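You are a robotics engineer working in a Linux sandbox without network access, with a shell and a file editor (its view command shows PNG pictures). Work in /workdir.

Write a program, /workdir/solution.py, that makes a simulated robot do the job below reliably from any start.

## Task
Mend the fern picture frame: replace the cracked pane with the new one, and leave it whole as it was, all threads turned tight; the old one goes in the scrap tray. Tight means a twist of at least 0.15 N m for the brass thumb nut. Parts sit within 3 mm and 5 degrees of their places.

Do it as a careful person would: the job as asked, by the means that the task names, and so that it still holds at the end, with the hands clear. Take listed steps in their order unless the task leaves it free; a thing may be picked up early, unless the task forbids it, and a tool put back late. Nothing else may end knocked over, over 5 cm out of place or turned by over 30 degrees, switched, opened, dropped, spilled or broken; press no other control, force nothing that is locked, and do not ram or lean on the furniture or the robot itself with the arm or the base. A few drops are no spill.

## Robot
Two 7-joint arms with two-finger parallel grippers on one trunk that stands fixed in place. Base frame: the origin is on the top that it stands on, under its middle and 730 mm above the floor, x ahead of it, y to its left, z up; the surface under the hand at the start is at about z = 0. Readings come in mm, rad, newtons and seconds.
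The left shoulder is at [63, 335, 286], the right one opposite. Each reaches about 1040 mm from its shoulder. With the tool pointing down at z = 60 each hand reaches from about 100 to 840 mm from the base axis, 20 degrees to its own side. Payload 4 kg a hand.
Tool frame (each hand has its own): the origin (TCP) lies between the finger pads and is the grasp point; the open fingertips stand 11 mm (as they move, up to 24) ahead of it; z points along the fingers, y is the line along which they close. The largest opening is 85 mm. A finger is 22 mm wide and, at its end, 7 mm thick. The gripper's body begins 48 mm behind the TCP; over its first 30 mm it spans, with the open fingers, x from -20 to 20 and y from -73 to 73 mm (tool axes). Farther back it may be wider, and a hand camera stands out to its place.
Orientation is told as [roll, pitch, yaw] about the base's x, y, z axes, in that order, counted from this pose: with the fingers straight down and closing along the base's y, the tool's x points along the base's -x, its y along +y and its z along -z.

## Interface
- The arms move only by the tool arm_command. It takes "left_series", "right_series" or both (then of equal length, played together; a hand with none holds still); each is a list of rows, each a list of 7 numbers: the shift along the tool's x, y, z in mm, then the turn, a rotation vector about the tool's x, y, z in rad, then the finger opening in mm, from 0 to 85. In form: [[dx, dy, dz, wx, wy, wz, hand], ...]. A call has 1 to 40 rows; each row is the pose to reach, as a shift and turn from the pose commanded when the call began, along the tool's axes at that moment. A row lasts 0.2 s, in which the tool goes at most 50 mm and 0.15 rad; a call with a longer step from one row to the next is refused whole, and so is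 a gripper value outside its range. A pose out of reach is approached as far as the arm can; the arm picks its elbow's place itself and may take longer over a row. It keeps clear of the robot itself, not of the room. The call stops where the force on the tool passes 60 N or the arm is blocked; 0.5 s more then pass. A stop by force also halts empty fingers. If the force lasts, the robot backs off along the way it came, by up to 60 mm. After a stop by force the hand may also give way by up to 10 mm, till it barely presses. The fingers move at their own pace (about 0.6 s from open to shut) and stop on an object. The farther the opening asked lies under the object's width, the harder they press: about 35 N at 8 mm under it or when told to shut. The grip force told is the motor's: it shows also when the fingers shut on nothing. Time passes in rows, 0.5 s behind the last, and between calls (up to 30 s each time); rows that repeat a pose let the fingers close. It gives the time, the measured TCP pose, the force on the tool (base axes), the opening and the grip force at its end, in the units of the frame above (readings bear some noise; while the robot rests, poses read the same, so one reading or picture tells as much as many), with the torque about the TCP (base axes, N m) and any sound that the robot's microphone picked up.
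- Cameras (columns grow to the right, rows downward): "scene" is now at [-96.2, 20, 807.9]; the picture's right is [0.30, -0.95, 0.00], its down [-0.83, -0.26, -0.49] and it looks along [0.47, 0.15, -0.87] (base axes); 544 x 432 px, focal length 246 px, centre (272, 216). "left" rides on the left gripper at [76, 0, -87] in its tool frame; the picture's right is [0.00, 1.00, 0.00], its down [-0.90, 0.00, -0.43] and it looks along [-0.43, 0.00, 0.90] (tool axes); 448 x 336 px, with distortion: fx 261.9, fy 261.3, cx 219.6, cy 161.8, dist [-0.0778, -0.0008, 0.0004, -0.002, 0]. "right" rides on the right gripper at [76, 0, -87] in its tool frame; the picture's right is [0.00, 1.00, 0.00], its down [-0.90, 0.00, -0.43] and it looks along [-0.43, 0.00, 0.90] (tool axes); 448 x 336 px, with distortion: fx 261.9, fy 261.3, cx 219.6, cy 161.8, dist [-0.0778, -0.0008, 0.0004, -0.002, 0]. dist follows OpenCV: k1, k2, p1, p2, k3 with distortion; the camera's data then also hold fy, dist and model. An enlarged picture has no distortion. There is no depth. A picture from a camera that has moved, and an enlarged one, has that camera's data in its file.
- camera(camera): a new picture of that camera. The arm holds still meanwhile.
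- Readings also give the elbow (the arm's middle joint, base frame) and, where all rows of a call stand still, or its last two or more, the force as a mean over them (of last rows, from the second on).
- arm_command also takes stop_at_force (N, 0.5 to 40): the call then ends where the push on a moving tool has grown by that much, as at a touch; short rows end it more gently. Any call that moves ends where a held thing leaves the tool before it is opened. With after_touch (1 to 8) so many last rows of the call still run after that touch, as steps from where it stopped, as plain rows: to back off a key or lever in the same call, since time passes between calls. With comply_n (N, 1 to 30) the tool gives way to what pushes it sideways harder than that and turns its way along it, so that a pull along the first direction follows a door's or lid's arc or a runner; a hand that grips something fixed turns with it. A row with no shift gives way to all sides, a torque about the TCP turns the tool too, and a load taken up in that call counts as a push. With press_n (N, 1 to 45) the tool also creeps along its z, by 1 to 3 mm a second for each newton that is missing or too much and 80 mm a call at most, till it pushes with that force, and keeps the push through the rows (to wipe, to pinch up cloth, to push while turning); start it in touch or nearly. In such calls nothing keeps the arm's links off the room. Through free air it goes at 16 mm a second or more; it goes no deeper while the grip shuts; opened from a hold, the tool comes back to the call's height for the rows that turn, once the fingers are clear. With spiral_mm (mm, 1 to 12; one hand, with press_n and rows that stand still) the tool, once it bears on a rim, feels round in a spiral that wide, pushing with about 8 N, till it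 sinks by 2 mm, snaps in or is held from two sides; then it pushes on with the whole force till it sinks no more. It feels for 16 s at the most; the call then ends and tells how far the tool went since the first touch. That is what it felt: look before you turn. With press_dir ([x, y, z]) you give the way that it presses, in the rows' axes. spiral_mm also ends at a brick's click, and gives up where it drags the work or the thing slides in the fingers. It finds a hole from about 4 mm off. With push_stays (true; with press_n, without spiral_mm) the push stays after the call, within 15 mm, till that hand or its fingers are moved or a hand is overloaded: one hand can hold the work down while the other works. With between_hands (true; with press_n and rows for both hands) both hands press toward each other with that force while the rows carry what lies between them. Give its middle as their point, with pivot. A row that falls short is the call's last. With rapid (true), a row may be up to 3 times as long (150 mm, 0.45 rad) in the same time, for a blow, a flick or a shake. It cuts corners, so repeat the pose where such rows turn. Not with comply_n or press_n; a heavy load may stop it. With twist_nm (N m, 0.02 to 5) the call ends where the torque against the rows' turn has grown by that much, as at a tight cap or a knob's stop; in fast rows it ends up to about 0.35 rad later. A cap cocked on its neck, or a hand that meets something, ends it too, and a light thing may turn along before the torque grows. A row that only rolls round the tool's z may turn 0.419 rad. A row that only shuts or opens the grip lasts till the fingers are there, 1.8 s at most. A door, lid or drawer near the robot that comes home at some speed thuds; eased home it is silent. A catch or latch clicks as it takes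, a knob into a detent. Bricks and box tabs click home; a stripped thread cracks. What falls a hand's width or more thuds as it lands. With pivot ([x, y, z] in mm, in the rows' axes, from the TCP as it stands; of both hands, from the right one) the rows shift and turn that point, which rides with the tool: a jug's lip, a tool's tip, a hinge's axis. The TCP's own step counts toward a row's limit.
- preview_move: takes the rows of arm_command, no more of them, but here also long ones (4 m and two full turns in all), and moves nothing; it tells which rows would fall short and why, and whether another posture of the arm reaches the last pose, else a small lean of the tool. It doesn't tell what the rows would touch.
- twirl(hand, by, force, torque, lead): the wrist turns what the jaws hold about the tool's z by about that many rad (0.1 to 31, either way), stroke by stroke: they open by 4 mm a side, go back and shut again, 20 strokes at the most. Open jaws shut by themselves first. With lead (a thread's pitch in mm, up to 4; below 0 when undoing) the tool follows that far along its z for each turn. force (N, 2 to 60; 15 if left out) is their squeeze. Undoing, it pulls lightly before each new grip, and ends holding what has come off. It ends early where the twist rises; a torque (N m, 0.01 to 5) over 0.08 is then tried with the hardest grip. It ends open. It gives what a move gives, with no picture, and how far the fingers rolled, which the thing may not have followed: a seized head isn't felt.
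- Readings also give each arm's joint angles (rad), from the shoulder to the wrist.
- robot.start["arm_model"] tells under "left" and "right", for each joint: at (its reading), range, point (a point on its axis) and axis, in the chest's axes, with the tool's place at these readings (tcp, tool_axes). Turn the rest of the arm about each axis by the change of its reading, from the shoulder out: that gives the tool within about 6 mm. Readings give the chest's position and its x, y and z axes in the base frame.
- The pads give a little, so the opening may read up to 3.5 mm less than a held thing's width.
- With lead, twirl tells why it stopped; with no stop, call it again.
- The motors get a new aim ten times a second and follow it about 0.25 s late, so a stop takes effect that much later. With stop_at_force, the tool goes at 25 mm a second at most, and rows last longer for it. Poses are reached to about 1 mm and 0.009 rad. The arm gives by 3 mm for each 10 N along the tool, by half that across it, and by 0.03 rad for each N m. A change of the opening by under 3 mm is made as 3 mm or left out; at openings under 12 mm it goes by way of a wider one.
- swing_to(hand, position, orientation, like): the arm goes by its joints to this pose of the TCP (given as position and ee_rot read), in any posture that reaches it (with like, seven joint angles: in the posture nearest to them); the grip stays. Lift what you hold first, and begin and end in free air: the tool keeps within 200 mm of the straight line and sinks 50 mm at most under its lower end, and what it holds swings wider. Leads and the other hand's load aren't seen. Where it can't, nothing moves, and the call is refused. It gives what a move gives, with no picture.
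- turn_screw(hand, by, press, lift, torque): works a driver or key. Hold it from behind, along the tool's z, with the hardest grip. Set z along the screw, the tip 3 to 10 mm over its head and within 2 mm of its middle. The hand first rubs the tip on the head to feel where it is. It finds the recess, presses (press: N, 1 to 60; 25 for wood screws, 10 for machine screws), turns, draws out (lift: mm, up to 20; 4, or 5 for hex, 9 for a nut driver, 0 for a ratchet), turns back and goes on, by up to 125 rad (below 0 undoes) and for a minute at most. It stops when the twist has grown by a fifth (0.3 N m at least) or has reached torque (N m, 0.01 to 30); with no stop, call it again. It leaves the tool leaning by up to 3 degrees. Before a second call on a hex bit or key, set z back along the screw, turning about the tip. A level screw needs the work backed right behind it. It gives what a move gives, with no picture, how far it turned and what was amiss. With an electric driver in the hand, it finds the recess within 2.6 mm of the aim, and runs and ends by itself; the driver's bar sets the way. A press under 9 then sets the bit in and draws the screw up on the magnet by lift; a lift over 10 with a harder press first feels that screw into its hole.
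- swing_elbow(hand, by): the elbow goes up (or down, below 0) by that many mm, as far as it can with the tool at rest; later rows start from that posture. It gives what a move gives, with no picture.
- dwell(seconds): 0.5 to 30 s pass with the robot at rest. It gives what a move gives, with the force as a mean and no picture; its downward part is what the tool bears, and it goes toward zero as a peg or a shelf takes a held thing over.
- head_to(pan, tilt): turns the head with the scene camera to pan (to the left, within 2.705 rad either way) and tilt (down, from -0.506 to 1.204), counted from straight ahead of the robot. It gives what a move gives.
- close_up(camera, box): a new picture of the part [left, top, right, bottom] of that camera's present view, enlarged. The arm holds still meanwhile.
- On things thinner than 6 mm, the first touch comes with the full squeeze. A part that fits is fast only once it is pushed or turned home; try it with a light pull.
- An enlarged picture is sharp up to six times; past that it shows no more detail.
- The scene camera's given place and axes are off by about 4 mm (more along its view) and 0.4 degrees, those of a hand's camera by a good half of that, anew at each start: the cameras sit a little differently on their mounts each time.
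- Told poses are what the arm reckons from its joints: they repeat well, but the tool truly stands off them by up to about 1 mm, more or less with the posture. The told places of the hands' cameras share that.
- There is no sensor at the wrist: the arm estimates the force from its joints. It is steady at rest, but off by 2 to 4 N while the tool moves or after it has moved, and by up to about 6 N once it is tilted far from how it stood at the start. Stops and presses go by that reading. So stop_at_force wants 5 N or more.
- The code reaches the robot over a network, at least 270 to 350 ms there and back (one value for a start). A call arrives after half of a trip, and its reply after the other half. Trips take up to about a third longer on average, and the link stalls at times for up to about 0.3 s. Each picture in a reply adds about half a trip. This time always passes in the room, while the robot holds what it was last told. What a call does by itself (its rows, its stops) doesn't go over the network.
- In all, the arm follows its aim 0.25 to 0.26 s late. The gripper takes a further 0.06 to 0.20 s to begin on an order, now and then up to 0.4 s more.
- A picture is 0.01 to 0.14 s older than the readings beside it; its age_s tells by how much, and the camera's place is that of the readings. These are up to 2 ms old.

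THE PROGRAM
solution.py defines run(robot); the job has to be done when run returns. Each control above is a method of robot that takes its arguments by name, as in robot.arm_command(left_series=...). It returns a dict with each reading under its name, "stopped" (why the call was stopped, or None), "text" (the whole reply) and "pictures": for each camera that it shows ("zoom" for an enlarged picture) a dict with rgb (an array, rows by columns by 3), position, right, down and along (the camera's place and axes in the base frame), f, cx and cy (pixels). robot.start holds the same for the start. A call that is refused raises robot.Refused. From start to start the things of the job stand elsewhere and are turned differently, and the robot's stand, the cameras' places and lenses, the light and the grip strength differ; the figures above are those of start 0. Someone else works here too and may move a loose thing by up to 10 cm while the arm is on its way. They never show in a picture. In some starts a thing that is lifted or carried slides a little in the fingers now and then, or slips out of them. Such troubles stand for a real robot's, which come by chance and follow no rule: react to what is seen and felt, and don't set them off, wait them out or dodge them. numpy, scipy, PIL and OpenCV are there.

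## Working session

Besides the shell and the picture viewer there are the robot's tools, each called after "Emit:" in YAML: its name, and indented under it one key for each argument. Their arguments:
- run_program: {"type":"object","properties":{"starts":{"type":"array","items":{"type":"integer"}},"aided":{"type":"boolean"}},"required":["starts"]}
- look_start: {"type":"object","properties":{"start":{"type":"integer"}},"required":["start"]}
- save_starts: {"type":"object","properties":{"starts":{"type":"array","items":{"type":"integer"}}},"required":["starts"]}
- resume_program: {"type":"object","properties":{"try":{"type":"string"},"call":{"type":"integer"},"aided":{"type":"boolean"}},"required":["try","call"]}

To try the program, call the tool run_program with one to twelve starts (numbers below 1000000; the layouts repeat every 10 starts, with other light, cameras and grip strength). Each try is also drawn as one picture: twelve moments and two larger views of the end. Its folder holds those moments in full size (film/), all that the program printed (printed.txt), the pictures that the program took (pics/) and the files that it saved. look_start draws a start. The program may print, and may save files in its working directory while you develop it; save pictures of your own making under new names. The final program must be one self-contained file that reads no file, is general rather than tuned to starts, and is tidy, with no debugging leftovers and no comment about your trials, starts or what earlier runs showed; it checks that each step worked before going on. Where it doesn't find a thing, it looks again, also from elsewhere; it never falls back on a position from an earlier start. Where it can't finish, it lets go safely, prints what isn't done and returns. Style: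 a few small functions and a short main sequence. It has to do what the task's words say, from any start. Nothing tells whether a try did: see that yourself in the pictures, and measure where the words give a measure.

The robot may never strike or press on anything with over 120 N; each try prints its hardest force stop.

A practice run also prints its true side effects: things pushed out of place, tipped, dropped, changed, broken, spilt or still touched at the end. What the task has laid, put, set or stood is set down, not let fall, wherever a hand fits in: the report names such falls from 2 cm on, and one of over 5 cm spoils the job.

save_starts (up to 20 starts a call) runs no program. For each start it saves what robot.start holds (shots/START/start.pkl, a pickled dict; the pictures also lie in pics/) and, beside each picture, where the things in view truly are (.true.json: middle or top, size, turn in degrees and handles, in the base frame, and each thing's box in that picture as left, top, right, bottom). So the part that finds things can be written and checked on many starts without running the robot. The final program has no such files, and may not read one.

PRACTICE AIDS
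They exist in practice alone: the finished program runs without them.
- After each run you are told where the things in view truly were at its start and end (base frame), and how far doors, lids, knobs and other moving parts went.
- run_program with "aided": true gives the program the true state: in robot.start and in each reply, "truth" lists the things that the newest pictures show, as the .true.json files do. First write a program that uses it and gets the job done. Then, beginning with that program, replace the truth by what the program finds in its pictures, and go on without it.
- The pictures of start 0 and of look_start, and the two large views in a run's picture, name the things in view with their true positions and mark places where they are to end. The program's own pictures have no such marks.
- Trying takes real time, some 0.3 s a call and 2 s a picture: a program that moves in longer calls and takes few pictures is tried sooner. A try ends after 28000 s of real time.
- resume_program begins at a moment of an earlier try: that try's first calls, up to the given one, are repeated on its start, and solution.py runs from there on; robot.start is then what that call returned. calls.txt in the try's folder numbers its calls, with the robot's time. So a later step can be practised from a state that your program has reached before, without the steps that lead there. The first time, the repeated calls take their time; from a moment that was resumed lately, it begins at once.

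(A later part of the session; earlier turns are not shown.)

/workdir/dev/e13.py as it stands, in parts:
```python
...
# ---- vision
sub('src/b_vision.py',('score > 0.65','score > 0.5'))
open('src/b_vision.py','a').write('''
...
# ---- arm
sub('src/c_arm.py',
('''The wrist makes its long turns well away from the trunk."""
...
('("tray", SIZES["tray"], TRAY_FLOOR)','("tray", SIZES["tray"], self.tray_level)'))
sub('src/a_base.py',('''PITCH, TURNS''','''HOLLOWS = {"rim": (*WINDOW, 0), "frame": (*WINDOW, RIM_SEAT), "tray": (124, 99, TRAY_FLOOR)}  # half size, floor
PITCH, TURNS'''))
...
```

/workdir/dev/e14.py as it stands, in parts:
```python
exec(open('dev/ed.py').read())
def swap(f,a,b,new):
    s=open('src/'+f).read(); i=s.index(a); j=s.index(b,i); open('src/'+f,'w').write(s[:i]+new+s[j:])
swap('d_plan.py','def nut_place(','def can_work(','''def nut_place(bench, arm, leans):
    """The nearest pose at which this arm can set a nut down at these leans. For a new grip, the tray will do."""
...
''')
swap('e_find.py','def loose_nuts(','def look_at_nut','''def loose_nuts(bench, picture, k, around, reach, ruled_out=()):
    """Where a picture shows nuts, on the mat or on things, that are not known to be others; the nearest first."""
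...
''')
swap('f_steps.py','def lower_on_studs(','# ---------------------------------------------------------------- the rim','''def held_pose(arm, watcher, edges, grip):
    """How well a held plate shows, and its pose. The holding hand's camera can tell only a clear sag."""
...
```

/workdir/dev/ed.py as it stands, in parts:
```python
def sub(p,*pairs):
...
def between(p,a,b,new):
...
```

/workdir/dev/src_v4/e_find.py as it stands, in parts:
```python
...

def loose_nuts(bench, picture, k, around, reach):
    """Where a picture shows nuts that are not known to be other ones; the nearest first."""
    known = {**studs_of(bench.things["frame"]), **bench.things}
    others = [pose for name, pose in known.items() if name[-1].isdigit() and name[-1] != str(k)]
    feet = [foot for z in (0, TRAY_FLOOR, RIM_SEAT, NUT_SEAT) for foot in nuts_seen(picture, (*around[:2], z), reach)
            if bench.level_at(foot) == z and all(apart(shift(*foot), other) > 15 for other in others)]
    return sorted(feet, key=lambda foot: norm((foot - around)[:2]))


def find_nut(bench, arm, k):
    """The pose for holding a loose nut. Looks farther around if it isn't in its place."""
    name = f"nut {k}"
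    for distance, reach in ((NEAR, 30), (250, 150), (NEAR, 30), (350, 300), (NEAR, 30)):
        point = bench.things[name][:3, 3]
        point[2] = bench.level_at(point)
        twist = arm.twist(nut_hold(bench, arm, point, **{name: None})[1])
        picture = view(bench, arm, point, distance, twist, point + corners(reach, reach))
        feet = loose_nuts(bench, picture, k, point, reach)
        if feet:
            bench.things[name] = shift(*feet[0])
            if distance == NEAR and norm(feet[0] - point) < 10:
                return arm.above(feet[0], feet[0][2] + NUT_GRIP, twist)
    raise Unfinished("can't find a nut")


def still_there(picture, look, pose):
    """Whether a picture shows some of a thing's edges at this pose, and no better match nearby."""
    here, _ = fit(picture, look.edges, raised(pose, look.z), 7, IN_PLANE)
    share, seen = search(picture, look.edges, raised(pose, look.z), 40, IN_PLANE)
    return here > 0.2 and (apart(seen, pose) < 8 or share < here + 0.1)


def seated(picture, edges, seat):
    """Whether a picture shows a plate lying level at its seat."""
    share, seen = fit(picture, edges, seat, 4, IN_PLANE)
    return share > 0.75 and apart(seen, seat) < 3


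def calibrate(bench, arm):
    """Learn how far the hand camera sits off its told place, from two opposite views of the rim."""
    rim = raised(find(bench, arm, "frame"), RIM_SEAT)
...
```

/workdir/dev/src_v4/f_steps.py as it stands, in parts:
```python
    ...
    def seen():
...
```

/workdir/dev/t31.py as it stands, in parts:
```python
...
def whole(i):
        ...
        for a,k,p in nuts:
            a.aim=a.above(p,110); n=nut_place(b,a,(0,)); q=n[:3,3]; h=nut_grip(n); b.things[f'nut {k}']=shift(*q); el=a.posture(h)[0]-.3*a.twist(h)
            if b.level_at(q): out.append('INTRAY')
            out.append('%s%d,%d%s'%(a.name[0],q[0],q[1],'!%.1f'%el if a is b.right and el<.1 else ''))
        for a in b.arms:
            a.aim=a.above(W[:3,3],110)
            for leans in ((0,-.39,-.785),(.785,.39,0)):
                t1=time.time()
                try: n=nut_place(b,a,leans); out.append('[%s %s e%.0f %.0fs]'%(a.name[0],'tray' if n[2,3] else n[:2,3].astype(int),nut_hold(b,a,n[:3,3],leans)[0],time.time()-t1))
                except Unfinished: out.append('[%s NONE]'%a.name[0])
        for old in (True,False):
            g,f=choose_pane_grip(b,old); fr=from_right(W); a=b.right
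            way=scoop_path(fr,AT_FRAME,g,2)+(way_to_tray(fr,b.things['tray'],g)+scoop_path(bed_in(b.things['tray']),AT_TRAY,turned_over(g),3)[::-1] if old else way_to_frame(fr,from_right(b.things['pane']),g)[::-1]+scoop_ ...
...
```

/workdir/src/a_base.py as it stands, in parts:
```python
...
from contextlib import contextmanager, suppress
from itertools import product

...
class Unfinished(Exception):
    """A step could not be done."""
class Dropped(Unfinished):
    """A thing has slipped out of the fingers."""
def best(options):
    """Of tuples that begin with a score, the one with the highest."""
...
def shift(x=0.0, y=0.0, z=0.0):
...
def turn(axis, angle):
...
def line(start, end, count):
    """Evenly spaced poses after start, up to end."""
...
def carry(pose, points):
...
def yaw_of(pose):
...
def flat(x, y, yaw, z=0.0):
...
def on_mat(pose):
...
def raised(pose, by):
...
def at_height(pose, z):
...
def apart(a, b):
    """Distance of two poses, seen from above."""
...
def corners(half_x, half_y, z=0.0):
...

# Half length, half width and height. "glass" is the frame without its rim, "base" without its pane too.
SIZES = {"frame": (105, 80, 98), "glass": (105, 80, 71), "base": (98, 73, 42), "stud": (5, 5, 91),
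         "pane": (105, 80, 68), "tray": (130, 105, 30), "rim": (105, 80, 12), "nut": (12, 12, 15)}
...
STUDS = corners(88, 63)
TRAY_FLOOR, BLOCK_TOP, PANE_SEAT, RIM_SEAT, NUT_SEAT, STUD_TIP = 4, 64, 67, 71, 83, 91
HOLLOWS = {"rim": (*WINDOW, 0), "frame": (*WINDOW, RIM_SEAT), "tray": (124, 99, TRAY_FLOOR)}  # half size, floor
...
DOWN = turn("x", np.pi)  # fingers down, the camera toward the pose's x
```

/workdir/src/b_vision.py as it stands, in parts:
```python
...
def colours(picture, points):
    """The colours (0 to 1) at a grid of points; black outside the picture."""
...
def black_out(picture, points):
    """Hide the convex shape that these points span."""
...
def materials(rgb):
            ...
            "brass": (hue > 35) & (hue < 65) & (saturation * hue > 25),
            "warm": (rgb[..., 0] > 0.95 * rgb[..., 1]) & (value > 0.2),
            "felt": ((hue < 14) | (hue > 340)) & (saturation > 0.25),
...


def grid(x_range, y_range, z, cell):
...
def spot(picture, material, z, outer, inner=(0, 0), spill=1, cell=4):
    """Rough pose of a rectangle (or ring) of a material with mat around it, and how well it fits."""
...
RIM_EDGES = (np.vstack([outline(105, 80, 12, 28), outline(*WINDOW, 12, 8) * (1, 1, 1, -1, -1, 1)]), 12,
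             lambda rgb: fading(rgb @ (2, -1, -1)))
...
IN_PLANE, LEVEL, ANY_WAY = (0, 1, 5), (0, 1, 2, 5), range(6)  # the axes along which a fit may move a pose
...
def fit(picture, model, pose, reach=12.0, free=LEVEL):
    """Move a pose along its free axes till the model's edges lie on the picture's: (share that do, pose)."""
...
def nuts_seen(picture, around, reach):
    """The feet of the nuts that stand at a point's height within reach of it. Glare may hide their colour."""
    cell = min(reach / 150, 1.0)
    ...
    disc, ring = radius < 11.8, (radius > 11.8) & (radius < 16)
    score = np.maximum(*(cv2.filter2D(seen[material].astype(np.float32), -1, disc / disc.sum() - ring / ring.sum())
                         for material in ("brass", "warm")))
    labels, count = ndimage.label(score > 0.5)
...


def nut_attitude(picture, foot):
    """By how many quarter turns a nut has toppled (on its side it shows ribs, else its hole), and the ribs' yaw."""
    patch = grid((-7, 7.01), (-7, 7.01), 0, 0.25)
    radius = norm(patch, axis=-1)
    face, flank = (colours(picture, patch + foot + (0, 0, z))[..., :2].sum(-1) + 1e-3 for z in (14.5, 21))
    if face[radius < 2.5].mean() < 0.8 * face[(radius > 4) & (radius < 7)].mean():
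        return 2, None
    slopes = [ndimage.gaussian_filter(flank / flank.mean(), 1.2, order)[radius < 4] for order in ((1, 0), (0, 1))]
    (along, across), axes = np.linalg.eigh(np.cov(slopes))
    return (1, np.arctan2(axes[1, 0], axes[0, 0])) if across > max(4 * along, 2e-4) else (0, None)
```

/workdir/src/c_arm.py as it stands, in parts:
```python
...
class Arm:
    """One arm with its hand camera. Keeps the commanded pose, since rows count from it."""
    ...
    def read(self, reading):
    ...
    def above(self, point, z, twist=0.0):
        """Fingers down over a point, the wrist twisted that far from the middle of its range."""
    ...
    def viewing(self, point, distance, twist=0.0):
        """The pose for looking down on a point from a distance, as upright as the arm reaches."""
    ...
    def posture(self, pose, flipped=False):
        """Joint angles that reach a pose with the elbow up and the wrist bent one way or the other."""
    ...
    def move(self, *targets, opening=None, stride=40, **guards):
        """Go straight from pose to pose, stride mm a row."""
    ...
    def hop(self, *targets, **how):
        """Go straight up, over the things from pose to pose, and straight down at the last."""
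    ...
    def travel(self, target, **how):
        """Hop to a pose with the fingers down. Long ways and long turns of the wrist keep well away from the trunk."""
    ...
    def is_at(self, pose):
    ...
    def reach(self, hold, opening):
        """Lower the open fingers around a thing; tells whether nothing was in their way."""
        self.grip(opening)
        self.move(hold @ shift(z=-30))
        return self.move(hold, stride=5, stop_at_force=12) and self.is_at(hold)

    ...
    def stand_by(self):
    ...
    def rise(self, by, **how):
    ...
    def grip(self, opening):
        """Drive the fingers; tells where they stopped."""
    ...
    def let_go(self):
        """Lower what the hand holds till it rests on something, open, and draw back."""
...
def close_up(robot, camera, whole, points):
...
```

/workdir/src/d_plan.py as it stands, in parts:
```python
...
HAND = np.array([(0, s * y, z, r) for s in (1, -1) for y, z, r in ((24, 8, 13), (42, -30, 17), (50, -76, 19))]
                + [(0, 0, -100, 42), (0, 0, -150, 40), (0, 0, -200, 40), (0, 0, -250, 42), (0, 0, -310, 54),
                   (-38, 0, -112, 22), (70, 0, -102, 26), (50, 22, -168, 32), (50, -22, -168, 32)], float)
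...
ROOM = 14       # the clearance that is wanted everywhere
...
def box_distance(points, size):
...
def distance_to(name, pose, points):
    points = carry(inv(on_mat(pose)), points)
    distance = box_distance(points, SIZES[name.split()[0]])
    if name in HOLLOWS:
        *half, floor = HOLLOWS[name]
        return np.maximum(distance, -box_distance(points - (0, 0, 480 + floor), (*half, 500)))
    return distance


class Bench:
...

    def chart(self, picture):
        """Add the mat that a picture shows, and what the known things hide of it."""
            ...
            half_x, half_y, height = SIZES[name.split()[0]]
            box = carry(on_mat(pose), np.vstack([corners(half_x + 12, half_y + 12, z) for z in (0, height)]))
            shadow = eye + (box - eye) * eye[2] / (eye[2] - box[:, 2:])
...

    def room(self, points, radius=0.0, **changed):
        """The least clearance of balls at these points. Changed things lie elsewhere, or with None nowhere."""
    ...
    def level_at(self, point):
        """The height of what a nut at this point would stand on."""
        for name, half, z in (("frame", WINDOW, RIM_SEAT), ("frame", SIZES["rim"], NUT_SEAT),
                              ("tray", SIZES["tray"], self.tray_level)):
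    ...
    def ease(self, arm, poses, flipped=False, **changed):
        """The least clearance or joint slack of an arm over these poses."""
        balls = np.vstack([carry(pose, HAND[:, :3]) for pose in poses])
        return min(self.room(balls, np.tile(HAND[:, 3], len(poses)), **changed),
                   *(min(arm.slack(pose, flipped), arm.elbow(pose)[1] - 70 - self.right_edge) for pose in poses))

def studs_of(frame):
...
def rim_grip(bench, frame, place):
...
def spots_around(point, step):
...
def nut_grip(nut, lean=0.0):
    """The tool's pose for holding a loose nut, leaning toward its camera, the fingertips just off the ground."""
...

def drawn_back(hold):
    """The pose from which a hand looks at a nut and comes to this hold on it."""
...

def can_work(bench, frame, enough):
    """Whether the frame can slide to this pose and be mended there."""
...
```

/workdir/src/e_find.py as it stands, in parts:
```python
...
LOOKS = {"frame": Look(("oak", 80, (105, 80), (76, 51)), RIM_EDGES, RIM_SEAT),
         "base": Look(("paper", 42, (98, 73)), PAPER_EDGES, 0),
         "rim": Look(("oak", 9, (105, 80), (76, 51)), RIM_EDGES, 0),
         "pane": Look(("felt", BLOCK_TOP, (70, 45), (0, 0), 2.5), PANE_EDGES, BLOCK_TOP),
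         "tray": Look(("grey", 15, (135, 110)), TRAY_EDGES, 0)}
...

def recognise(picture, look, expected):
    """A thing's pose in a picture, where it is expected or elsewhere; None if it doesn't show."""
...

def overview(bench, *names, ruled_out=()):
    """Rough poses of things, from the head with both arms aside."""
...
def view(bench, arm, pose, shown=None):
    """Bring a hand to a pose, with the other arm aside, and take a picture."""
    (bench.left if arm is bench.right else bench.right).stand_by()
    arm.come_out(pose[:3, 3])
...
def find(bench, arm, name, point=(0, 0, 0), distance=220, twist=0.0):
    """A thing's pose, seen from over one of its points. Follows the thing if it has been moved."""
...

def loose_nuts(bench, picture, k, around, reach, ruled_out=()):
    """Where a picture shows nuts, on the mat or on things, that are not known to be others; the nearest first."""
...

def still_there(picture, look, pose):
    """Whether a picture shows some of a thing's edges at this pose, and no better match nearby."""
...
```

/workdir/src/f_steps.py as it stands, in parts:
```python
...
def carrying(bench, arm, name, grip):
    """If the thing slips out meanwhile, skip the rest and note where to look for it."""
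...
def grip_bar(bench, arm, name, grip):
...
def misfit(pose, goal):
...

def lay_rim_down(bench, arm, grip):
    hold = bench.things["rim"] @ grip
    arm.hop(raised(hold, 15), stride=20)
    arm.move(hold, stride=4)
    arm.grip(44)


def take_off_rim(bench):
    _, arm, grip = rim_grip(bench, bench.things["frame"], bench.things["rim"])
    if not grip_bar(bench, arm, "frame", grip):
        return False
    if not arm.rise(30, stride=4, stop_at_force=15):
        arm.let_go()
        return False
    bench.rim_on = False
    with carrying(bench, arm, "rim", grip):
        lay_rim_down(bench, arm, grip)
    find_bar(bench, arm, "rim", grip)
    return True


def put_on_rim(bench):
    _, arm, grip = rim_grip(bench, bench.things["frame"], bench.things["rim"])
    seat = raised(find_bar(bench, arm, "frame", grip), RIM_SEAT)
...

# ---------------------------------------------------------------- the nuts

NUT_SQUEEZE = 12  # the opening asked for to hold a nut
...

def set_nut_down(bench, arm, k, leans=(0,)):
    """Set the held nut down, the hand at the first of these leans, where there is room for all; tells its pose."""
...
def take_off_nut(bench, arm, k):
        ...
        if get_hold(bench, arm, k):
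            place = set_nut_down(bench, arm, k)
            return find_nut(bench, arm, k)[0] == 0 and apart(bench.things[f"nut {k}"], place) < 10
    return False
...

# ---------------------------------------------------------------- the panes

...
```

```bash
cd /workdir && cat > dev/e15.py <<'E'
exec(open('dev/ed.py').read())
B,C,D,E_,F=('src/'+f for f in ('b_vision.py','c_arm.py','d_plan.py','e_find.py','f_steps.py'))
sub('src/a_base.py',('"frame": (105, 80, 98)','"frame": (105, 80, 83)'),
 ('''# Half length, half width and height. "glass" is the frame without its rim, "base" without its pane too.''',
  '''# Half length, half width and height. "glass" is the frame without its rim, "base" without its pane too.'''))
sub(B,('''            "warm": (rgb''','''            "glare": rgb[..., :2].min(-1) > 0.93,
            "warm": (rgb'''),
('''    score = np.maximum(*(cv2.filter2D(seen[material].astype(np.float32), -1, disc / disc.sum() - ring / ring.sum())
                         for material in ("brass", "warm")))''',
'''    score = np.max([cv2.filter2D(seen[material].astype(np.float32), -1, disc / disc.sum() - ring / ring.sum())
                    for material in ("brass", "glare", "warm")], axis=0)'''),
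(''' within reach of it. Glare may hide their colour."""''',''' within reach of it."""'''))
between(B,'def nut_attitude',None,'''def nut_attitude(picture, foot):
    """By how many quarter turns a nut has toppled, and the yaw of its ribs. It shows its top, its ribs or its hole."""
    patch = grid((-7, 7.01), (-7, 7.01), 14.5, 0.25)
    light, middle = colours(picture, patch + foot)[..., :2].sum(-1) + 1e-3, norm(patch[..., :2], axis=-1) < 6
    slopes = [ndimage.gaussian_filter(light / light.mean(), 1.2, order)[middle] for order in ((1, 0), (0, 1))]
    (along, across), axes = np.linalg.eigh(np.cov(slopes))
    if across < 3.6e-4:
        return 0, None
    return (1, np.arctan2(axes[1, 0], axes[0, 0])) if across > 2 * along else (2, None)
''')
sub(C,('''        self.move(hold @ shift(z=-30))
        return self.move(hold, stride=5, stop_at_force=12) and self.is_at(hold)''',
'''        return self.move(hold @ shift(z=-30), hold, stride=5, stop_at_force=12) and self.is_at(hold)'''))
sub(D,('''        return np.maximum(distance, -box_distance(points - (0, 0, 480 + floor), (*half, 500)))
''','''        distance = np.maximum(distance, -box_distance(points - (0, 0, 480 + floor), (*half, 500)))
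    if name == "frame":
        distance = np.minimum(distance, box_distance(np.abs(points) - STUDS[0] - (0, 0, NUT_SEAT), SIZES["nut"]))
'''),
('''("frame", SIZES["rim"], NUT_SEAT)''','''("frame", SIZES["base"], NUT_SEAT)'''),
('''for z in (0, height)]))''','''for z in (0, height + 8)]))'''),
('''        balls = np.vstack([carry(pose, HAND[:, :3]) for pose in poses])
        return min(self.room(balls, np.tile(HAND[:, 3], len(poses)), **changed),
''','''        balls, radii = np.vstack([carry(pose, HAND[:, :3]) for pose in poses]), np.tile(HAND[:, 3], len(poses))
        return min(self.room(balls, radii, **changed),
                   *norm((balls - self.other(arm).rest[:3, 3])[:, :2], axis=1) - radii - 80,
'''),
('''    def chart(self, picture):''','''    def other(self, arm):
        return self.left if arm is self.right else self.right

    def chart(self, picture):'''))
between(D,'def drawn_back','def can_work','''def poised(hold):
    """The pose from which a hand comes down to this hold on a nut."""
    return at_height(hold @ shift(z=-30), max(Arm.CLEAR, hold[2, 3] + 90))


def nut_hold(bench, arm, point, leans=(0,), yaws=None, **changed):
    """The easiest way round to hold a nut at these leans, upright with a view of it: (ease, the nut's pose)."""
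    options = []
    for yaw in yaws or yaw_of(arm.above(point, 0)) + 0.4 * np.array(sorted(range(-6, 7), key=abs)):
        nut = flat(*point[:2], yaw, point[2])
        holds = [nut_grip(nut, lean) for lean in leans]
        ways = [pose for hold in holds for pose in (hold, poised(hold), *line(poised(hold), hold @ shift(z=-30), 2))]
        wrist = min(300 * (1.25 - abs(arm.posture(hold)[4])) for hold in holds)  # beyond that it may flip over
        sight = 0 if any(leans) else min(bench.room(carry(holds[0], [(24, 0, -56)]), 12, **changed), 0)
        options.append((min(bench.ease(arm, ways, **changed), wrist, ROOM) + 10 * sight, nut))
    return best(options)


def nut_approach(bench, arm, name, axis):
    """How to take a nut where it is, as squarely as there is room for: (its pose, the hand's lean)."""
    options, along_its_ribs = [], None if axis is None else (axis, axis + np.pi)
    for yaws, lean in ((along_its_ribs, 0), *product([None], (0, -0.25, 0.25, -0.5, 0.5, -0.8))):
        ease, nut = nut_hold(bench, arm, bench.things[name][:3, 3], [lean], yaws, **{name: None})
        options.append((min(ease, 0), nut, lean))
    return best(options)[1:]


def nut_place(bench, arm):
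    """The nearest pose on the free mat at which this arm can set a nut down."""
    ease, place = 0, None
    for point in spots_around(arm.aim[:3, 3], 10):
        gap = bench.room(point[None] + (0, 0, 12), 26)
        if gap > ease and bench.level_at(point) == 0:
            hand_ease, nut = nut_hold(bench, arm, point)
            ease, place = best([(ease, place), (min(gap, hand_ease), nut)])
        if ease > 9:
            break
    if place is None:
        raise Unfinished("there is no room to set a nut down")
    return place


def regrip_place(bench, arm, leans):
    """A nut's pose on top of the frame, where a hand has room to lean."""
    points = carry(bench.things["frame"], [(x, 0, RIM_SEAT) for x in (0, 30, -30)])
    return best(nut_hold(bench, arm, point, leans) for point in points)[1]


''')
sub(E_,('''    (bench.left if arm is bench.right else bench.right).stand_by()''','''    bench.other(arm).stand_by()'''))
between(E_,'def loose_nuts','def still_there','''def loose_nuts(bench, picture, k, around, reach):
    """Where a picture shows nuts, on the mat or on things, that are not known to be others; the nearest first."""
    for name, pose in {**studs_of(raised(bench.things["frame"], NUT_SEAT)), **bench.things}.items():
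        if name[-1].isdigit() and name[-1] != str(k):
            black_out(picture, carry(pose, np.vstack([corners(11, 11), corners(11, 11, 15)])))
    feet = [foot for z in (0, bench.tray_level, RIM_SEAT, NUT_SEAT)
            for foot in nuts_seen(picture, (*around[:2], z), reach)
            if bench.level_at(foot) == z and bench.room(foot[None], **dict.fromkeys(bench.things)) > 0]
    return sorted(feet, key=lambda foot: norm((foot - around)[:2]))


def look_at_nut(bench, arm, k, foot):
    """Look closely where a nut should be, and note where it is. Tells its attitude, or None."""
    name = f"nut {k}"
    for _ in range(3):
        _, nut = nut_hold(bench, arm, foot, **{name: None})
        pose = poised(nut_grip(nut))
        if bench.ease(arm, [pose]) < -25:
            break
        feet = loose_nuts(bench, view(bench, arm, pose, carry(nut, corners(38, 38, 8))), k, foot, 35)
        if not feet:
            break
        foot, bench.things[name] = feet[0], shift(*feet[0])
        if norm(foot - nut[:3, 3]) < 8:
            return nut_attitude(picture, foot)
    return None


def views_around(bench, arm, point):
    """Pictures of a point's surroundings: from the head, then from a hand at one place after another."""
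    arm.stand_by()
    whole = bench.robot.camera(camera="scene")["pictures"]["scene"]
    yield close_up(bench.robot, "scene", whole, point + corners(200, 200))
    for near in spots_around(point, 120)[:20]:
        if bench.ease(arm, [arm.viewing(near, 280)]) > 5:
            yield view(bench, arm, arm.viewing(near, 280))


def find_nut(bench, arm, k):
    """Note where a loose nut is and tell its attitude. Looks around, from several sides, if it has strayed."""
    last = bench.things[f"nut {k}"][:3, 3]
    last[2] = bench.level_at(last)
    sightings = (foot for picture in views_around(bench, arm, last)
                 for foot in loose_nuts(bench, picture, k, last, 400)[:2])
    for foot in chain([last], sightings):
        attitude = look_at_nut(bench, arm, k, foot)
        if attitude:
            return attitude
    raise Unfinished("can't find a nut")


''')
sub(E_,('''        feet = loose_nuts(bench, view(bench, arm, pose, carry(nut, corners(38, 38, 8))), k, foot, 35)
''','''        picture = view(bench, arm, pose, carry(nut, corners(38, 38, 8)))
        feet = loose_nuts(bench, picture, k, foot, 35)
'''))
sub('src/a_base.py',('import product','import chain, product'))
between(F,'def set_nut_down','# ---------------------------------------------------------------- the panes','''def set_nut_down(bench, arm, k, nut, lean=0.0):
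    hold = nut_grip(nut, lean)
    arm.travel(poised(hold), stride=30)
    arm.move(hold @ shift(z=-30), stride=30)
    arm.move(hold, stride=4, stop_at_force=9)
    arm.grip(34)
    bench.things[f"nut {k}"] = nut


def change_grip(bench, arm, k, old_lean, new_lean):
    """Set the held nut down with the hand at one lean, and take it up again at another."""
    nut = regrip_place(bench, arm, np.linspace(old_lean, new_lean, 3))
    set_nut_down(bench, arm, k, nut, old_lean)
    hold = nut_grip(nut, new_lean)
    arm.move(raised(arm.aim, 4), raised(hold, 4), hold, stride=15)
    if abs(arm.grip(NUT_SQUEEZE) - 22) > 2:
        arm.grip(34)
        raise Dropped("the fingers missed the nut")
    del bench.things[f"nut {k}"]


def pick_up_nut(bench, arm, k):
    """Tells whether the hand has a loose nut, upright and square. Any other is stood right first."""
    quarters, axis = find_nut(bench, arm, k)
    nut, lean = nut_approach(bench, arm, f"nut {k}", axis)
    if apart(nut, studs_of(bench.things["frame"])[f"stud {k}"]) < 6:
        return unscrew(bench, arm, k)
    hold = nut_grip(nut, lean)
    arm.travel(poised(hold))
    if not (arm.reach(hold, 36) and 13 < arm.grip(NUT_SQUEEZE) < 29 and arm.loaded):
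        arm.let_go()
        return False
    del bench.things[f"nut {k}"]
    by_its_flanks = abs(arm.read("grip_width") - 22) < 2
    if by_its_flanks and not (lean or quarters):
        return True
    arm.move(hold @ shift(z=-30), stride=15)
    for _ in range(quarters * by_its_flanks):
        change_grip(bench, arm, k, lean, -np.pi / 4)
        lean = np.pi / 4
    set_nut_down(bench, arm, k, regrip_place(bench, arm, [lean]), lean)
    return False


def take_off_nut(bench, arm, k):
    get_hold = pick_up_nut if f"nut {k}" in bench.things else unscrew
    with carrying(bench, arm, f"nut {k}", DOWN):
        if get_hold(bench, arm, k):
            place = nut_place(bench, arm)
            set_nut_down(bench, arm, k, place)
            return find_nut(bench, arm, k)[0] == 0 and apart(bench.things[f"nut {k}"], place) < 10
    return False


def put_on_nut(bench, arm, k):
    with carrying(bench, arm, f"nut {k}", DOWN):
        if not pick_up_nut(bench, arm, k):
            return False
        if not start_thread(bench, arm, k):
            set_nut_down(bench, arm, k, nut_place(bench, arm))
            return False
        if not tighten(arm):
            raise Unfinished("a nut does not get tight on its seat")
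        bench.things.pop(f"nut {k}", None)
    return f"nut {k}" not in bench.things


''')
E
python dev/e15.py && python dev/build.py && python dev/names.py; python - <<'E'
s=open('/workdir/dev/t31.py').read()
s=s.replace("n=nut_place(b,a,(0,))","n=nut_place(b,a)")
i=s.index("        for a in b.arms:\n"); j=s.index("        for old in (True,False):\n            g,f")
s=s[:i]+'''        for a in {a for a,_,_ in nuts}:
            out.append('['+a.name[0])
            for leans in ((0,-.39,-.785),(.785,),(.785,0,-.785),(.5,-.14,-.785)):
                n=regrip_place(b,a,leans); out.append('%.0f'%nut_hold(b,a,n[:3,3],leans)[0])
            out.append(']')
'''+s[j:]
open('/workdir/dev/t31.py','w').write(s)
E
timeout 560 python dev/t32.py 'range(30)' | cut -c1-330 | sed 's/ [nF] q6.* \([0-9]*s\)/ \1/; s/slide.*rim/ /'
```

```text
undefined set() unused {'__init__'}
lines 1313 long []
0   [120. 145.] r e16 q1.9 r230,280 r460,230 r430,60 r180,260 [r -3 -8 -16 -3 ] 9s
1   [135. 145.] r e10 q1.8 r200,350 l420,300 r430,130 r230,10 [l -9 14 -9 -9 ] [r 1 12 -21 1 ] 16s
2   [105. 145.] r e9 q1.6 r180,280 l420,300 r410,120 r190,30 [l -18 14 -18 -18 ] [r -5 7 -39 -35 ] 14s
3   [405. 415.] l e14 q9.0 r230,310 r420,260 r430,80 r190,80 [r -14 -10 -30 -14 ] 10s
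4   [135. 145.] r e11 q1.7 r200,320 r420,260 r430,110 r420,180 [r 9 9 -34 9 ] 18s
5   [ 75. 130.] r e10 q1.4 r170,260 r420,260 r420,110 r190,40 [r 3 13 -35 3 ] 13s
6   [390. 115.] r e14 q0.4 r140,150 r240,170 l340,-100 r370,-40 [r 10 14 -19 10 ] [l 14 14 -19 11 ] 16s
7   [120. 175.] r e9 q1.6 l410,420 l480,340 r400,130 r220,320 [r -1 3 -61 -54 ] [l -11 14 -11 -11 ] 16s
8   [120. 175.] r e17 q1.7 l410,420 l470,380 r440,180 r290,140 [l -11 14 -11 -11 ] [r 14 3 -58 -54 ] 17s
9   [405. -20.] r e14 q0.2 r190,130 r270,130 r420,-170 l130,-150 [r 14 14 -20 6 ] [l 14 14 -23 4 ] 11s
10   [ 90. 130.] r e14 q1.4 r420,70 r260,70 r230,330 l450,320 [l 1 14 1 1 ] [r -14 -15 -22 -17 ] 9s
11   [435. 385.] l e14 q9.0 l390,70 r150,80 r220,310 r400,230 [r 14 11 -34 3 ] [l -6 14 -7 -6 ] 11s
12   [120. 130.] r e14 q1.6 l350,80 r270,90 r200,310 l440,300 [l -14 14 -14 -14 ] [r -1 -2 -36 -21 ] 20s
13   [150. 160.] r e10 q1.7 l440,160 r290,60 r430,250 l430,310 [l -2 14 -2 -2 ] [r -19 -19 -19 -19 ] 12s
14   [435. 400.] l e6 q9.0 l320,50 r160,140 r200,350 r410,250 [r 9 10 -46 -4 ] [l -15 14 -15 -15 ] 15s
15   [405. 415.] l e14 q9.0 l390,100 r160,150 r180,270 r420,260 [r 10 13 -46 -7 ] [l -16 14 -16 -16 ] 9s
16   [ 60. 145.] r e11 q0.6 l400,40 r160,20 r320,210 r400,130 [r 13 11 -15 11 ] [l 14 14 13 14 ] 29s
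17   [420. 490.] l e14 q9.0 r200,170 r180,220 l480,330 l450,630 [r -0 -2 -54 -54 ] [l -14 14 -14 -14 ] 20s
18   [420. 550.] l e14 q9.0 r390,190 r200,220 l470,400 l440,290 [r 11 5 -120 -120 ] [l -17 14 -17 -17 ] 15s
19   [435.  55.] r e14 q-0.1 r360,-120 l150,-80 l120,-30 l400,200 [r 14 14 14 14 ] [l 14 14 13 14 ] 16s
20   [420. 430.] l e14 q9.0 l420,120 r180,150 r190,310 l430,280 [r -15 -7 -29 -15 ] [l -12 14 -12 -12 ] 14s
21   [120. 160.] r e10 q1.7 r390,60 r250,30 r200,310 r410,260 [r 5 14 -24 5 ] 10s
22   [435. 415.] l e14 q9.0 r360,100 r130,160 r150,240 l410,240 [r 5 -2 -51 -12 ] [l -27 14 -27 -27 ] 18s
23   [435. 400.] l e10 q9.0 l390,90 r220,60 r190,300 r420,240 [r -5 2 -41 -6 ] [l -13 14 -13 -13 ] 10s
24   [435. 175.] r e14 q1.3 l160,-20 r160,40 r130,180 r270,290 [r 14 14 -51 -7 ] [l 1 14 -3 1 ] 9s
25   [405. 325.] l e14 q9.0 r410,60 r210,40 r140,190 r270,310 [r 14 14 -39 12 ] 14s
26   [390. 130.] r e14 q0.1 l350,-70 l110,-80 r150,160 r260,170 [r 7 14 -25 6 ] [l 14 14 -19 5 ] 9s
27   [420. 490.] l e5 q9.0 r320,140 r230,180 l370,660 l390,130 [l -10 14 -10 -10 ] [r -1 4 -63 -54 ] 22s
28   [420. 550.] l e14 q9.0 r440,230 r200,240 l480,400 l430,690 [r 14 7 -120 -120 ] [l -17 14 -17 -17 ] 15s
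29   [165.  -5.] r e14 q1.7 r420,-170 r460,-30!-0.1 l360,120 r420,110 [r 14 14 14 14 ] [l 14 14 12 14 ] 70s
```

```bash
cd /workdir && cat > dev/e16.py <<'E'
exec(open('dev/ed.py').read())
B,C,D,E_,F=('src/'+f for f in ('b_vision.py','c_arm.py','d_plan.py','e_find.py','f_steps.py'))
between(D,'def nut_place','def can_work','''def nut_place(bench, arm, *leans):
    """The nearest pose on the mat for a nut, with room for an upright hand. For leans besides, tray or pane will do."""
    ease, place = -8, None
    for point in spots_around(arm.aim[:3, 3], 25 if leans else 10):
        point[2] = bench.level_at(point)
        gap = bench.room(point[None] + (0, 0, 16), 26)
        if gap > ease and point[2] <= (RIM_SEAT if leans else 0):
            hand_ease, nut = nut_hold(bench, arm, point, (0, *leans))
            ease, place = best([(ease, place), (min(gap, hand_ease), nut)])
        if ease > 9:
            break
    if place is None:
        raise Unfinished("there is no room to set a nut down")
    return place


''')
between(F,'def set_nut_down','def take_off_nut','''def set_nut_down(bench, arm, k, lean=0.0, next_lean=0.0):
    """Set the held nut down with the hand at a lean, where it can be taken at another; tells its pose."""
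    nut = nut_place(bench, arm, *filter(None, (lean, next_lean)))
    hold = nut_grip(nut, lean)
    arm.travel(poised(hold), stride=30)
    arm.move(hold @ shift(z=-30), stride=30)
    arm.move(hold, stride=4, stop_at_force=9)
    arm.grip(34)
    bench.things[f"nut {k}"] = nut
    return nut


def change_grip(bench, arm, k, old_lean, new_lean):
    """Set the held nut down with the hand at one lean, and take it up again at another."""
    hold = nut_grip(set_nut_down(bench, arm, k, old_lean, new_lean), new_lean)
    arm.move(raised(arm.aim, 4), raised(hold, 4), hold, stride=15)
    if abs(arm.grip(NUT_SQUEEZE) - 22) > 2:
        arm.grip(34)
        raise Dropped("the fingers missed the nut")
    del bench.things[f"nut {k}"]


def pick_up_nut(bench, arm, k):
    """Tells whether the hand has a loose nut, upright and square. Any other is stood right first."""
    quarters, axis = find_nut(bench, arm, k)
    nut, lean = nut_approach(bench, arm, f"nut {k}", axis)
    if apart(nut, studs_of(bench.things["frame"])[f"stud {k}"]) < 6:
        return unscrew(bench, arm, k)
    hold = nut_grip(nut, lean)
    arm.travel(poised(hold))
    if not (arm.reach(hold, 36) and 13 < arm.grip(NUT_SQUEEZE) < 29 and arm.loaded):
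        arm.let_go()
        return False
    del bench.things[f"nut {k}"]
    if lean or abs(arm.read("grip_width") - 22) > 2:
        arm.move(hold @ shift(z=-30), stride=15)
        set_nut_down(bench, arm, k, lean, 0 if lean else -np.pi / 4)
        return False
    for quarters_left in range(quarters, 0, -1):
        change_grip(bench, arm, k, 0, -np.pi / 4)
        (change_grip if quarters_left > 1 else set_nut_down)(bench, arm, k, np.pi / 4, 0)
    return quarters == 0


''')
sub(F,('''            place = nut_place(bench, arm)
            set_nut_down(bench, arm, k, place)
''','''            place = set_nut_down(bench, arm, k)
'''),('set_nut_down(bench, arm, k, nut_place(bench, arm))','set_nut_down(bench, arm, k)'))
E
python dev/e16.py && python dev/build.py && python dev/names.py; python - <<'E'
s=open('/workdir/dev/t31.py').read()
i=s.index("            for leans in (("); j=s.index("            out.append(']')")
s=s[:i]+'''            a.aim=a.above(W[:3,3],110)
            for lean in (-.785,.785):
                try: n=nut_place(b,a,lean); out.append('%d,%d,%d:%.0f'%(*n[:3,3],nut_hold(b,a,n[:3,3],(0,lean))[0]))
                except Unfinished: out.append('NONE')
'''+s[j:]
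open('/workdir/dev/t31.py','w').write(s)
E
timeout 570 python dev/t32.py 'range(30)' | cut -c1-330 | sed 's/ [nF] q6.* \([0-9]*s\)/ \1/; s/slide.* q[-0-9.]* / /'
```

```text
undefined set() unused {'__init__'}
lines 1307 long []
0  r230,280 r460,230 r430,60 r160,140 [r 335,150,71:9 310,-75,4:6 ] 10s
1  r200,350 l420,300 r430,130 r150,120 [l 360,-25,4:14 310,225,71:10 ] [r 335,-50,4:11 335,-75,4:14 ] 17s
2  r180,280 l420,300 r410,120 r130,130 [l 335,25,4:14 285,250,71:9 ] [r 285,250,71:9 360,-75,4:11 ] 14s
3  r230,310 r420,260 r430,80 r190,80 [r 335,-75,4:7 310,-75,4:6 ] 15s
4  r200,320 r420,260 r430,110 r150,110 [r 360,-75,4:14 310,175,71:12 ] 14s
5  r170,260 r420,260 r420,110 r190,40 [r 460,-175,0:12 435,-175,0:13 ] 19s
6  r140,150 r240,170 l340,-100 r370,-40 [r 235,0,71:8 235,25,71:10 ] [l 235,0,71:13 235,0,71:13 ] 16s
7  l410,420 l480,340 r400,130 r220,320 [r 135,175,0:12 310,25,4:11 ] [l 335,50,4:14 335,300,71:13 ] 19s
8  l410,420 l470,380 r440,180 r290,140 [l 335,50,4:14 335,275,71:14 ] [r 310,50,4:14 285,50,4:12 ] 20s
9  r190,130 r270,130 r390,-50 l130,-150 [l 210,-25,71:14 210,-25,71:14 ] [r 210,-25,71:14 210,-25,71:14 ] 9s
10  r420,70 r260,70 r230,330 l450,320 [r 335,-75,4:10 360,-75,4:13 ] [l 335,-50,4:14 335,225,71:11 ] 16s
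11  l390,70 r150,80 r220,310 r400,230 [r 285,175,71:10 285,175,71:10 ] [l 435,150,0:12 285,200,71:10 ] 11s
12  l350,80 r270,90 r200,310 l440,300 [l 360,-75,4:14 310,225,71:14 ] [r 335,-75,4:7 310,-75,4:10 ] 29s
13  l440,160 r290,60 r150,200 l420,300 [l 385,50,0:12 310,200,71:10 ] [r 335,-75,4:7 335,-100,4:11 ] 18s
14  l320,50 r160,140 r200,350 r410,250 [l 460,200,0:10 285,200,71:14 ] [r 285,225,71:12 285,225,71:8 ] 18s
15  l390,100 r160,150 r180,270 r420,260 [r 285,175,71:10 285,200,71:11 ] [l 435,175,0:10 285,200,71:12 ] 8s
16  l400,40 r160,20 r320,210 r400,130 [r 285,50,71:10 285,75,71:9 ] [l 285,50,71:12 285,50,71:12 ] 24s
17  r200,170 r180,220 l400,460 l480,330 [l 335,50,4:14 335,300,71:14 ] [r 135,150,0:14 135,150,0:14 ] 16s
18  r390,190 r200,220 l400,520 l470,380 [l 335,75,4:10 310,300,71:13 ] [r 310,300,71:13 285,75,4:14 ] 16s
19  r360,-120 l150,-80 l120,-30 l420,90 [r 260,25,71:14 260,25,71:13 ] [l 260,25,71:11 260,25,71:13 ] 14s
20  l420,120 r180,150 r190,310 l430,280 [l 310,0,4:14 310,225,71:9 ] [r 360,-25,4:10 360,-125,4:14 ] 19s
21  r390,60 r250,30 r200,310 r410,260 [r 460,-25,0:8 310,-75,4:10 ] 16s
22  r360,100 r130,160 r150,240 l410,240 [l 310,-25,4:14 260,200,71:13 ] [r 310,-50,4:10 335,-50,4:13 ] 23s
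23  l390,90 r220,60 r190,300 r420,240 [l 310,-50,4:14 285,200,71:10 ] [r 335,-75,4:7 310,-75,4:7 ] 21s
24  l430,140 r170,30 r130,180 r270,290 [l 360,-50,4:13 260,150,71:14 ] [r 260,150,71:14 260,150,71:14 ] 9s
25  r410,60 r210,40 r140,190 r270,310 [r 285,150,71:13 285,150,71:12 ] 13s
26  l350,-70 l110,-80 r150,160 r260,170 [l 210,0,71:8 210,50,71:10 ] [r 210,25,71:9 210,0,71:6 ] 16s
27  r320,140 r230,180 l400,460 l430,510 [l 335,50,4:14 335,300,71:13 ] [r 160,175,0:13 160,150,0:12 ] 19s
28  r440,230 r200,240 l410,510 l480,400 [l 360,100,4:12 335,325,71:9 ] [r 160,175,0:11 285,125,4:14 ] 15s
29  r420,-170 r180,20 l360,120 r420,110 [r 335,-25,71:13 335,-25,71:14 ] [l 335,-25,71:12 335,-25,71:10 ] 76s
```

```bash
cd /workdir && cat > dev/e17.py <<'E'
exec(open('dev/ed.py').read())
B,C,D,E_,F=('src/'+f for f in ('b_vision.py','c_arm.py','d_plan.py','e_find.py','f_steps.py'))
between(E_,'def recognise','def overview','''def fallen_rim(picture):
    """The best fit of a rim that may lie or lean on other things."""
    material, top, *shape = LOOKS["rim"].patch
    guesses = [raised(spot(picture, material, top + z, *shape)[1], z) for z in (0, 30, 60, 90)]
    return best(fit(picture, RIM_EDGES, fit(picture, RIM_EDGES, guess, 24, ANY_WAY)[1], 8, ANY_WAY) for guess in guesses)


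def recognise(picture, look, expected):
    """A thing's pose in a picture, where it is expected or elsewhere; None if it doesn't show."""
    patch, edges, z = look
    share, pose = fit(picture, edges, expected)
    if share < 0.85:
        share, pose = best([(share, pose), fit(picture, edges, raised(spot(picture, *patch)[1], z))])
    if share < 0.85 and look is LOOKS["rim"]:
        share, pose = best([(share, pose), fit(picture, edges, expected, 8, ANY_WAY), fallen_rim(picture)])
    if share < 0.65:
        return None
    if look is not LOOKS["rim"] or carry(pose, STUDS)[:, 2].max() < 6:
        pose = on_mat(pose)
    return pose @ turn("z", 0 if pose[:3, 0] @ expected[:3, 0] > 0 else np.pi)


''')
sub(D,('''    distance = box_distance(points, SIZES[name.split()[0]])
    if name in HOLLOWS:
        *half, floor = HOLLOWS[name]''','''    kind = name.split()[0]
    distance = box_distance(points, SIZES[kind])
    if kind in HOLLOWS:
        *half, floor = HOLLOWS[kind]'''),
('''    if name == "frame":''','''    if kind == "frame":'''))
between(F,'def lay_rim_down','# ---------------------------------------------------------------- the nuts','''def lay_rim_down(bench, arm, grip):
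    hold = bench.rim_bed @ grip
    arm.hop(raised(hold, 15), stride=20)
    arm.move(hold, stride=4)
    arm.grip(44)
    bench.things["rim"] = bench.rim_bed


def take_off_rim(bench):
    if bench.rim_on:
        name, (_, arm, grip) = "frame", rim_grip(bench, bench.things["frame"], bench.rim_bed)
    else:
        name, (_, arm, grip) = "rim", rim_grip(bench, bench.things["frame"], bench.things["rim"], bench.rim_bed)
    if not grip_bar(bench, arm, name, grip):
        return False
    if not arm.rise(30, stride=4, stop_at_force=15):
        arm.let_go()
        return False
    bench.rim_on = False
    with carrying(bench, arm, "rim", grip):
        lay_rim_down(bench, arm, grip)
    return misfit(find(bench, arm, "rim"), bench.rim_bed) < 6
''')
E
grep -n "rim_grip\|bar_grip\|\"rim\"" src/*.py | cut -c1-150; ./lq 015_36 257 275 140
```

```text
src/a_base.py:105:         "pane": (105, 80, 68), "tray": (130, 105, 30), "rim": (105, 80, 12), "nut": (12, 12, 15)}
src/a_base.py:109:HOLLOWS = {"rim": (*WINDOW, 0), "frame": (*WINDOW, RIM_SEAT), "tray": (124, 99, TRAY_FLOOR)}  # half size, floor
src/d_plan.py:171:def bar_grip(bench, start, end, **changed):
src/d_plan.py:183:def rim_grip(bench, frame, place):
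src/d_plan.py:184:    return bar_grip(bench, raised(frame, RIM_SEAT), place, glass=frame, **studs_of(frame))
src/d_plan.py:199:                and rim_grip(bench, frame, place)[0] >= enough):
src/e_find.py:10:         "rim": Look(("oak", 9, (105, 80), (76, 51)), RIM_EDGES, 0),
src/f_steps.py:69:    _, arm, grip = bar_grip(bench, raised(bench.things["frame"], RIM_SEAT), end)
src/f_steps.py:84:    hold = bench.things["rim"] @ grip
src/f_steps.py:91:    _, arm, grip = rim_grip(bench, bench.things["frame"], bench.things["rim"])
src/f_steps.py:98:    with carrying(bench, arm, "rim", grip):
src/f_steps.py:100:    find_bar(bench, arm, "rim", grip)
src/f_steps.py:105:    _, arm, grip = rim_grip(bench, bench.things["frame"], bench.things["rim"])
src/f_steps.py:107:    if not grip_bar(bench, arm, "rim", grip):
src/f_steps.py:109:    with carrying(bench, arm, "rim", grip):
src/f_steps.py:116:        del bench.things["rim"]
src/f_steps.py:359:        bench.things["rim"] = rim_place(bench, bench.things["frame"], enough)
src/f_steps.py:360:        if bench.things["rim"] is not None:
257 r 6 sf=12 t 795.3 [355.7,188.8,26.2] [0.4,-1.2,0.0] [0.14,0.06,0.18] 44.0 0.0 
258 r 1 t 796.7 [355.7,188.7,26.5] [-0.6,-0.4,-0.3] [-0.2,-0.26,0.06] 28.1 35.0 
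259 r 7 t 798.9 [355.8,189.2,159.6] [-0.1,-0.8,-0.3] [0.0,0.03,-0.07] 18.1 0.1 stopped in row 7 (right hand): the held thing left the tool
260 r 1 t 800.3 [355.9,189.4,159.6] [0.0,-0.1,-1.0] [-0.14,0.01,-0.02] 44.0 0.2 
261 r 6 t 802.3 [225.1,20.4,191.2] [1.0,-1.0,1.2] [0.09,0.26,0.01] 85.1 0.2 
 > search 0.16 [230.47 26.6 58.14 10.51 2.49 102.37]
 > seated False
=== FAILED put_on_rim
=== step put_on_rim
263 r 3 t 804.2 [212.5,74.7,119.9] [-0.6,-0.6,-0.1] [0.1,-0.08,0.14] 85.1 0.0 
 > fit 0.99 [224.72 21.13 -0.28 0. 0. 102.52]
265 r 2 t 806.0 [213.0,73.7,160.2] [-0.8,0.4,-0.1] [-0.23,-0.17,-0.05] 85.1 0.0 
266 r 6 t 808.1 [363.2,154.2,120.2] [0.4,-0.1,-0.1] [-0.03,-0.04,0.11] 85.1 0.1 
 > fit 0.52 [380.9 101.59 0.3 0. 0. 102.62]
 > spot oak 1.0183426 [372. 136. 0. 0. 0. 102.]
 > fit 0.99 [373.35 135.62 0.14 0. 0. 102.68]
268 r 2 t 810.2 [363.4,153.3,160.1] [-0.2,-0.4,-1.2] [0.18,-0.1,-0.07] 85.1 0.1 
269 r 2 t 811.4 [341.9,184.7,199.8] [-0.4,0.3,0.0] [-0.05,-0.12,0.08] 85.1 0.1 
 > fit 1.0 [373.13 135.53 0.53 0. 0. 102.67]
271 r 4 t 813.6 [353.3,224.4,56.1] [0.8,0.3,0.5] [-0.08,0.05,-0.08] 44.0 0.1 
272 r 6 sf=12 t 815.6 [352.0,229.1,34.9] [-0.9,2.1,11.1] [0.17,0.19,0.07] 45.5 2.8 
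273 r 1 t 817.0 [354.1,228.9,36.4] [0.6,2.0,12.2] [-0.09,0.33,-0.05] 19.6 2.0 
274 r 1 t 819.2 [354.6,228.4,36.6] [-0.3,0.7,0.1] [-0.06,-0.01,0.04] 44.4 0.1 
=== FAILED put_on_rim
=== step put_on_rim
275 r 7 t 821.5 [352.7,224.4,160.5] [-0.9,-0.1,-0.6] [-0.04,-0.11,-0.06] 44.4 0.0 
```

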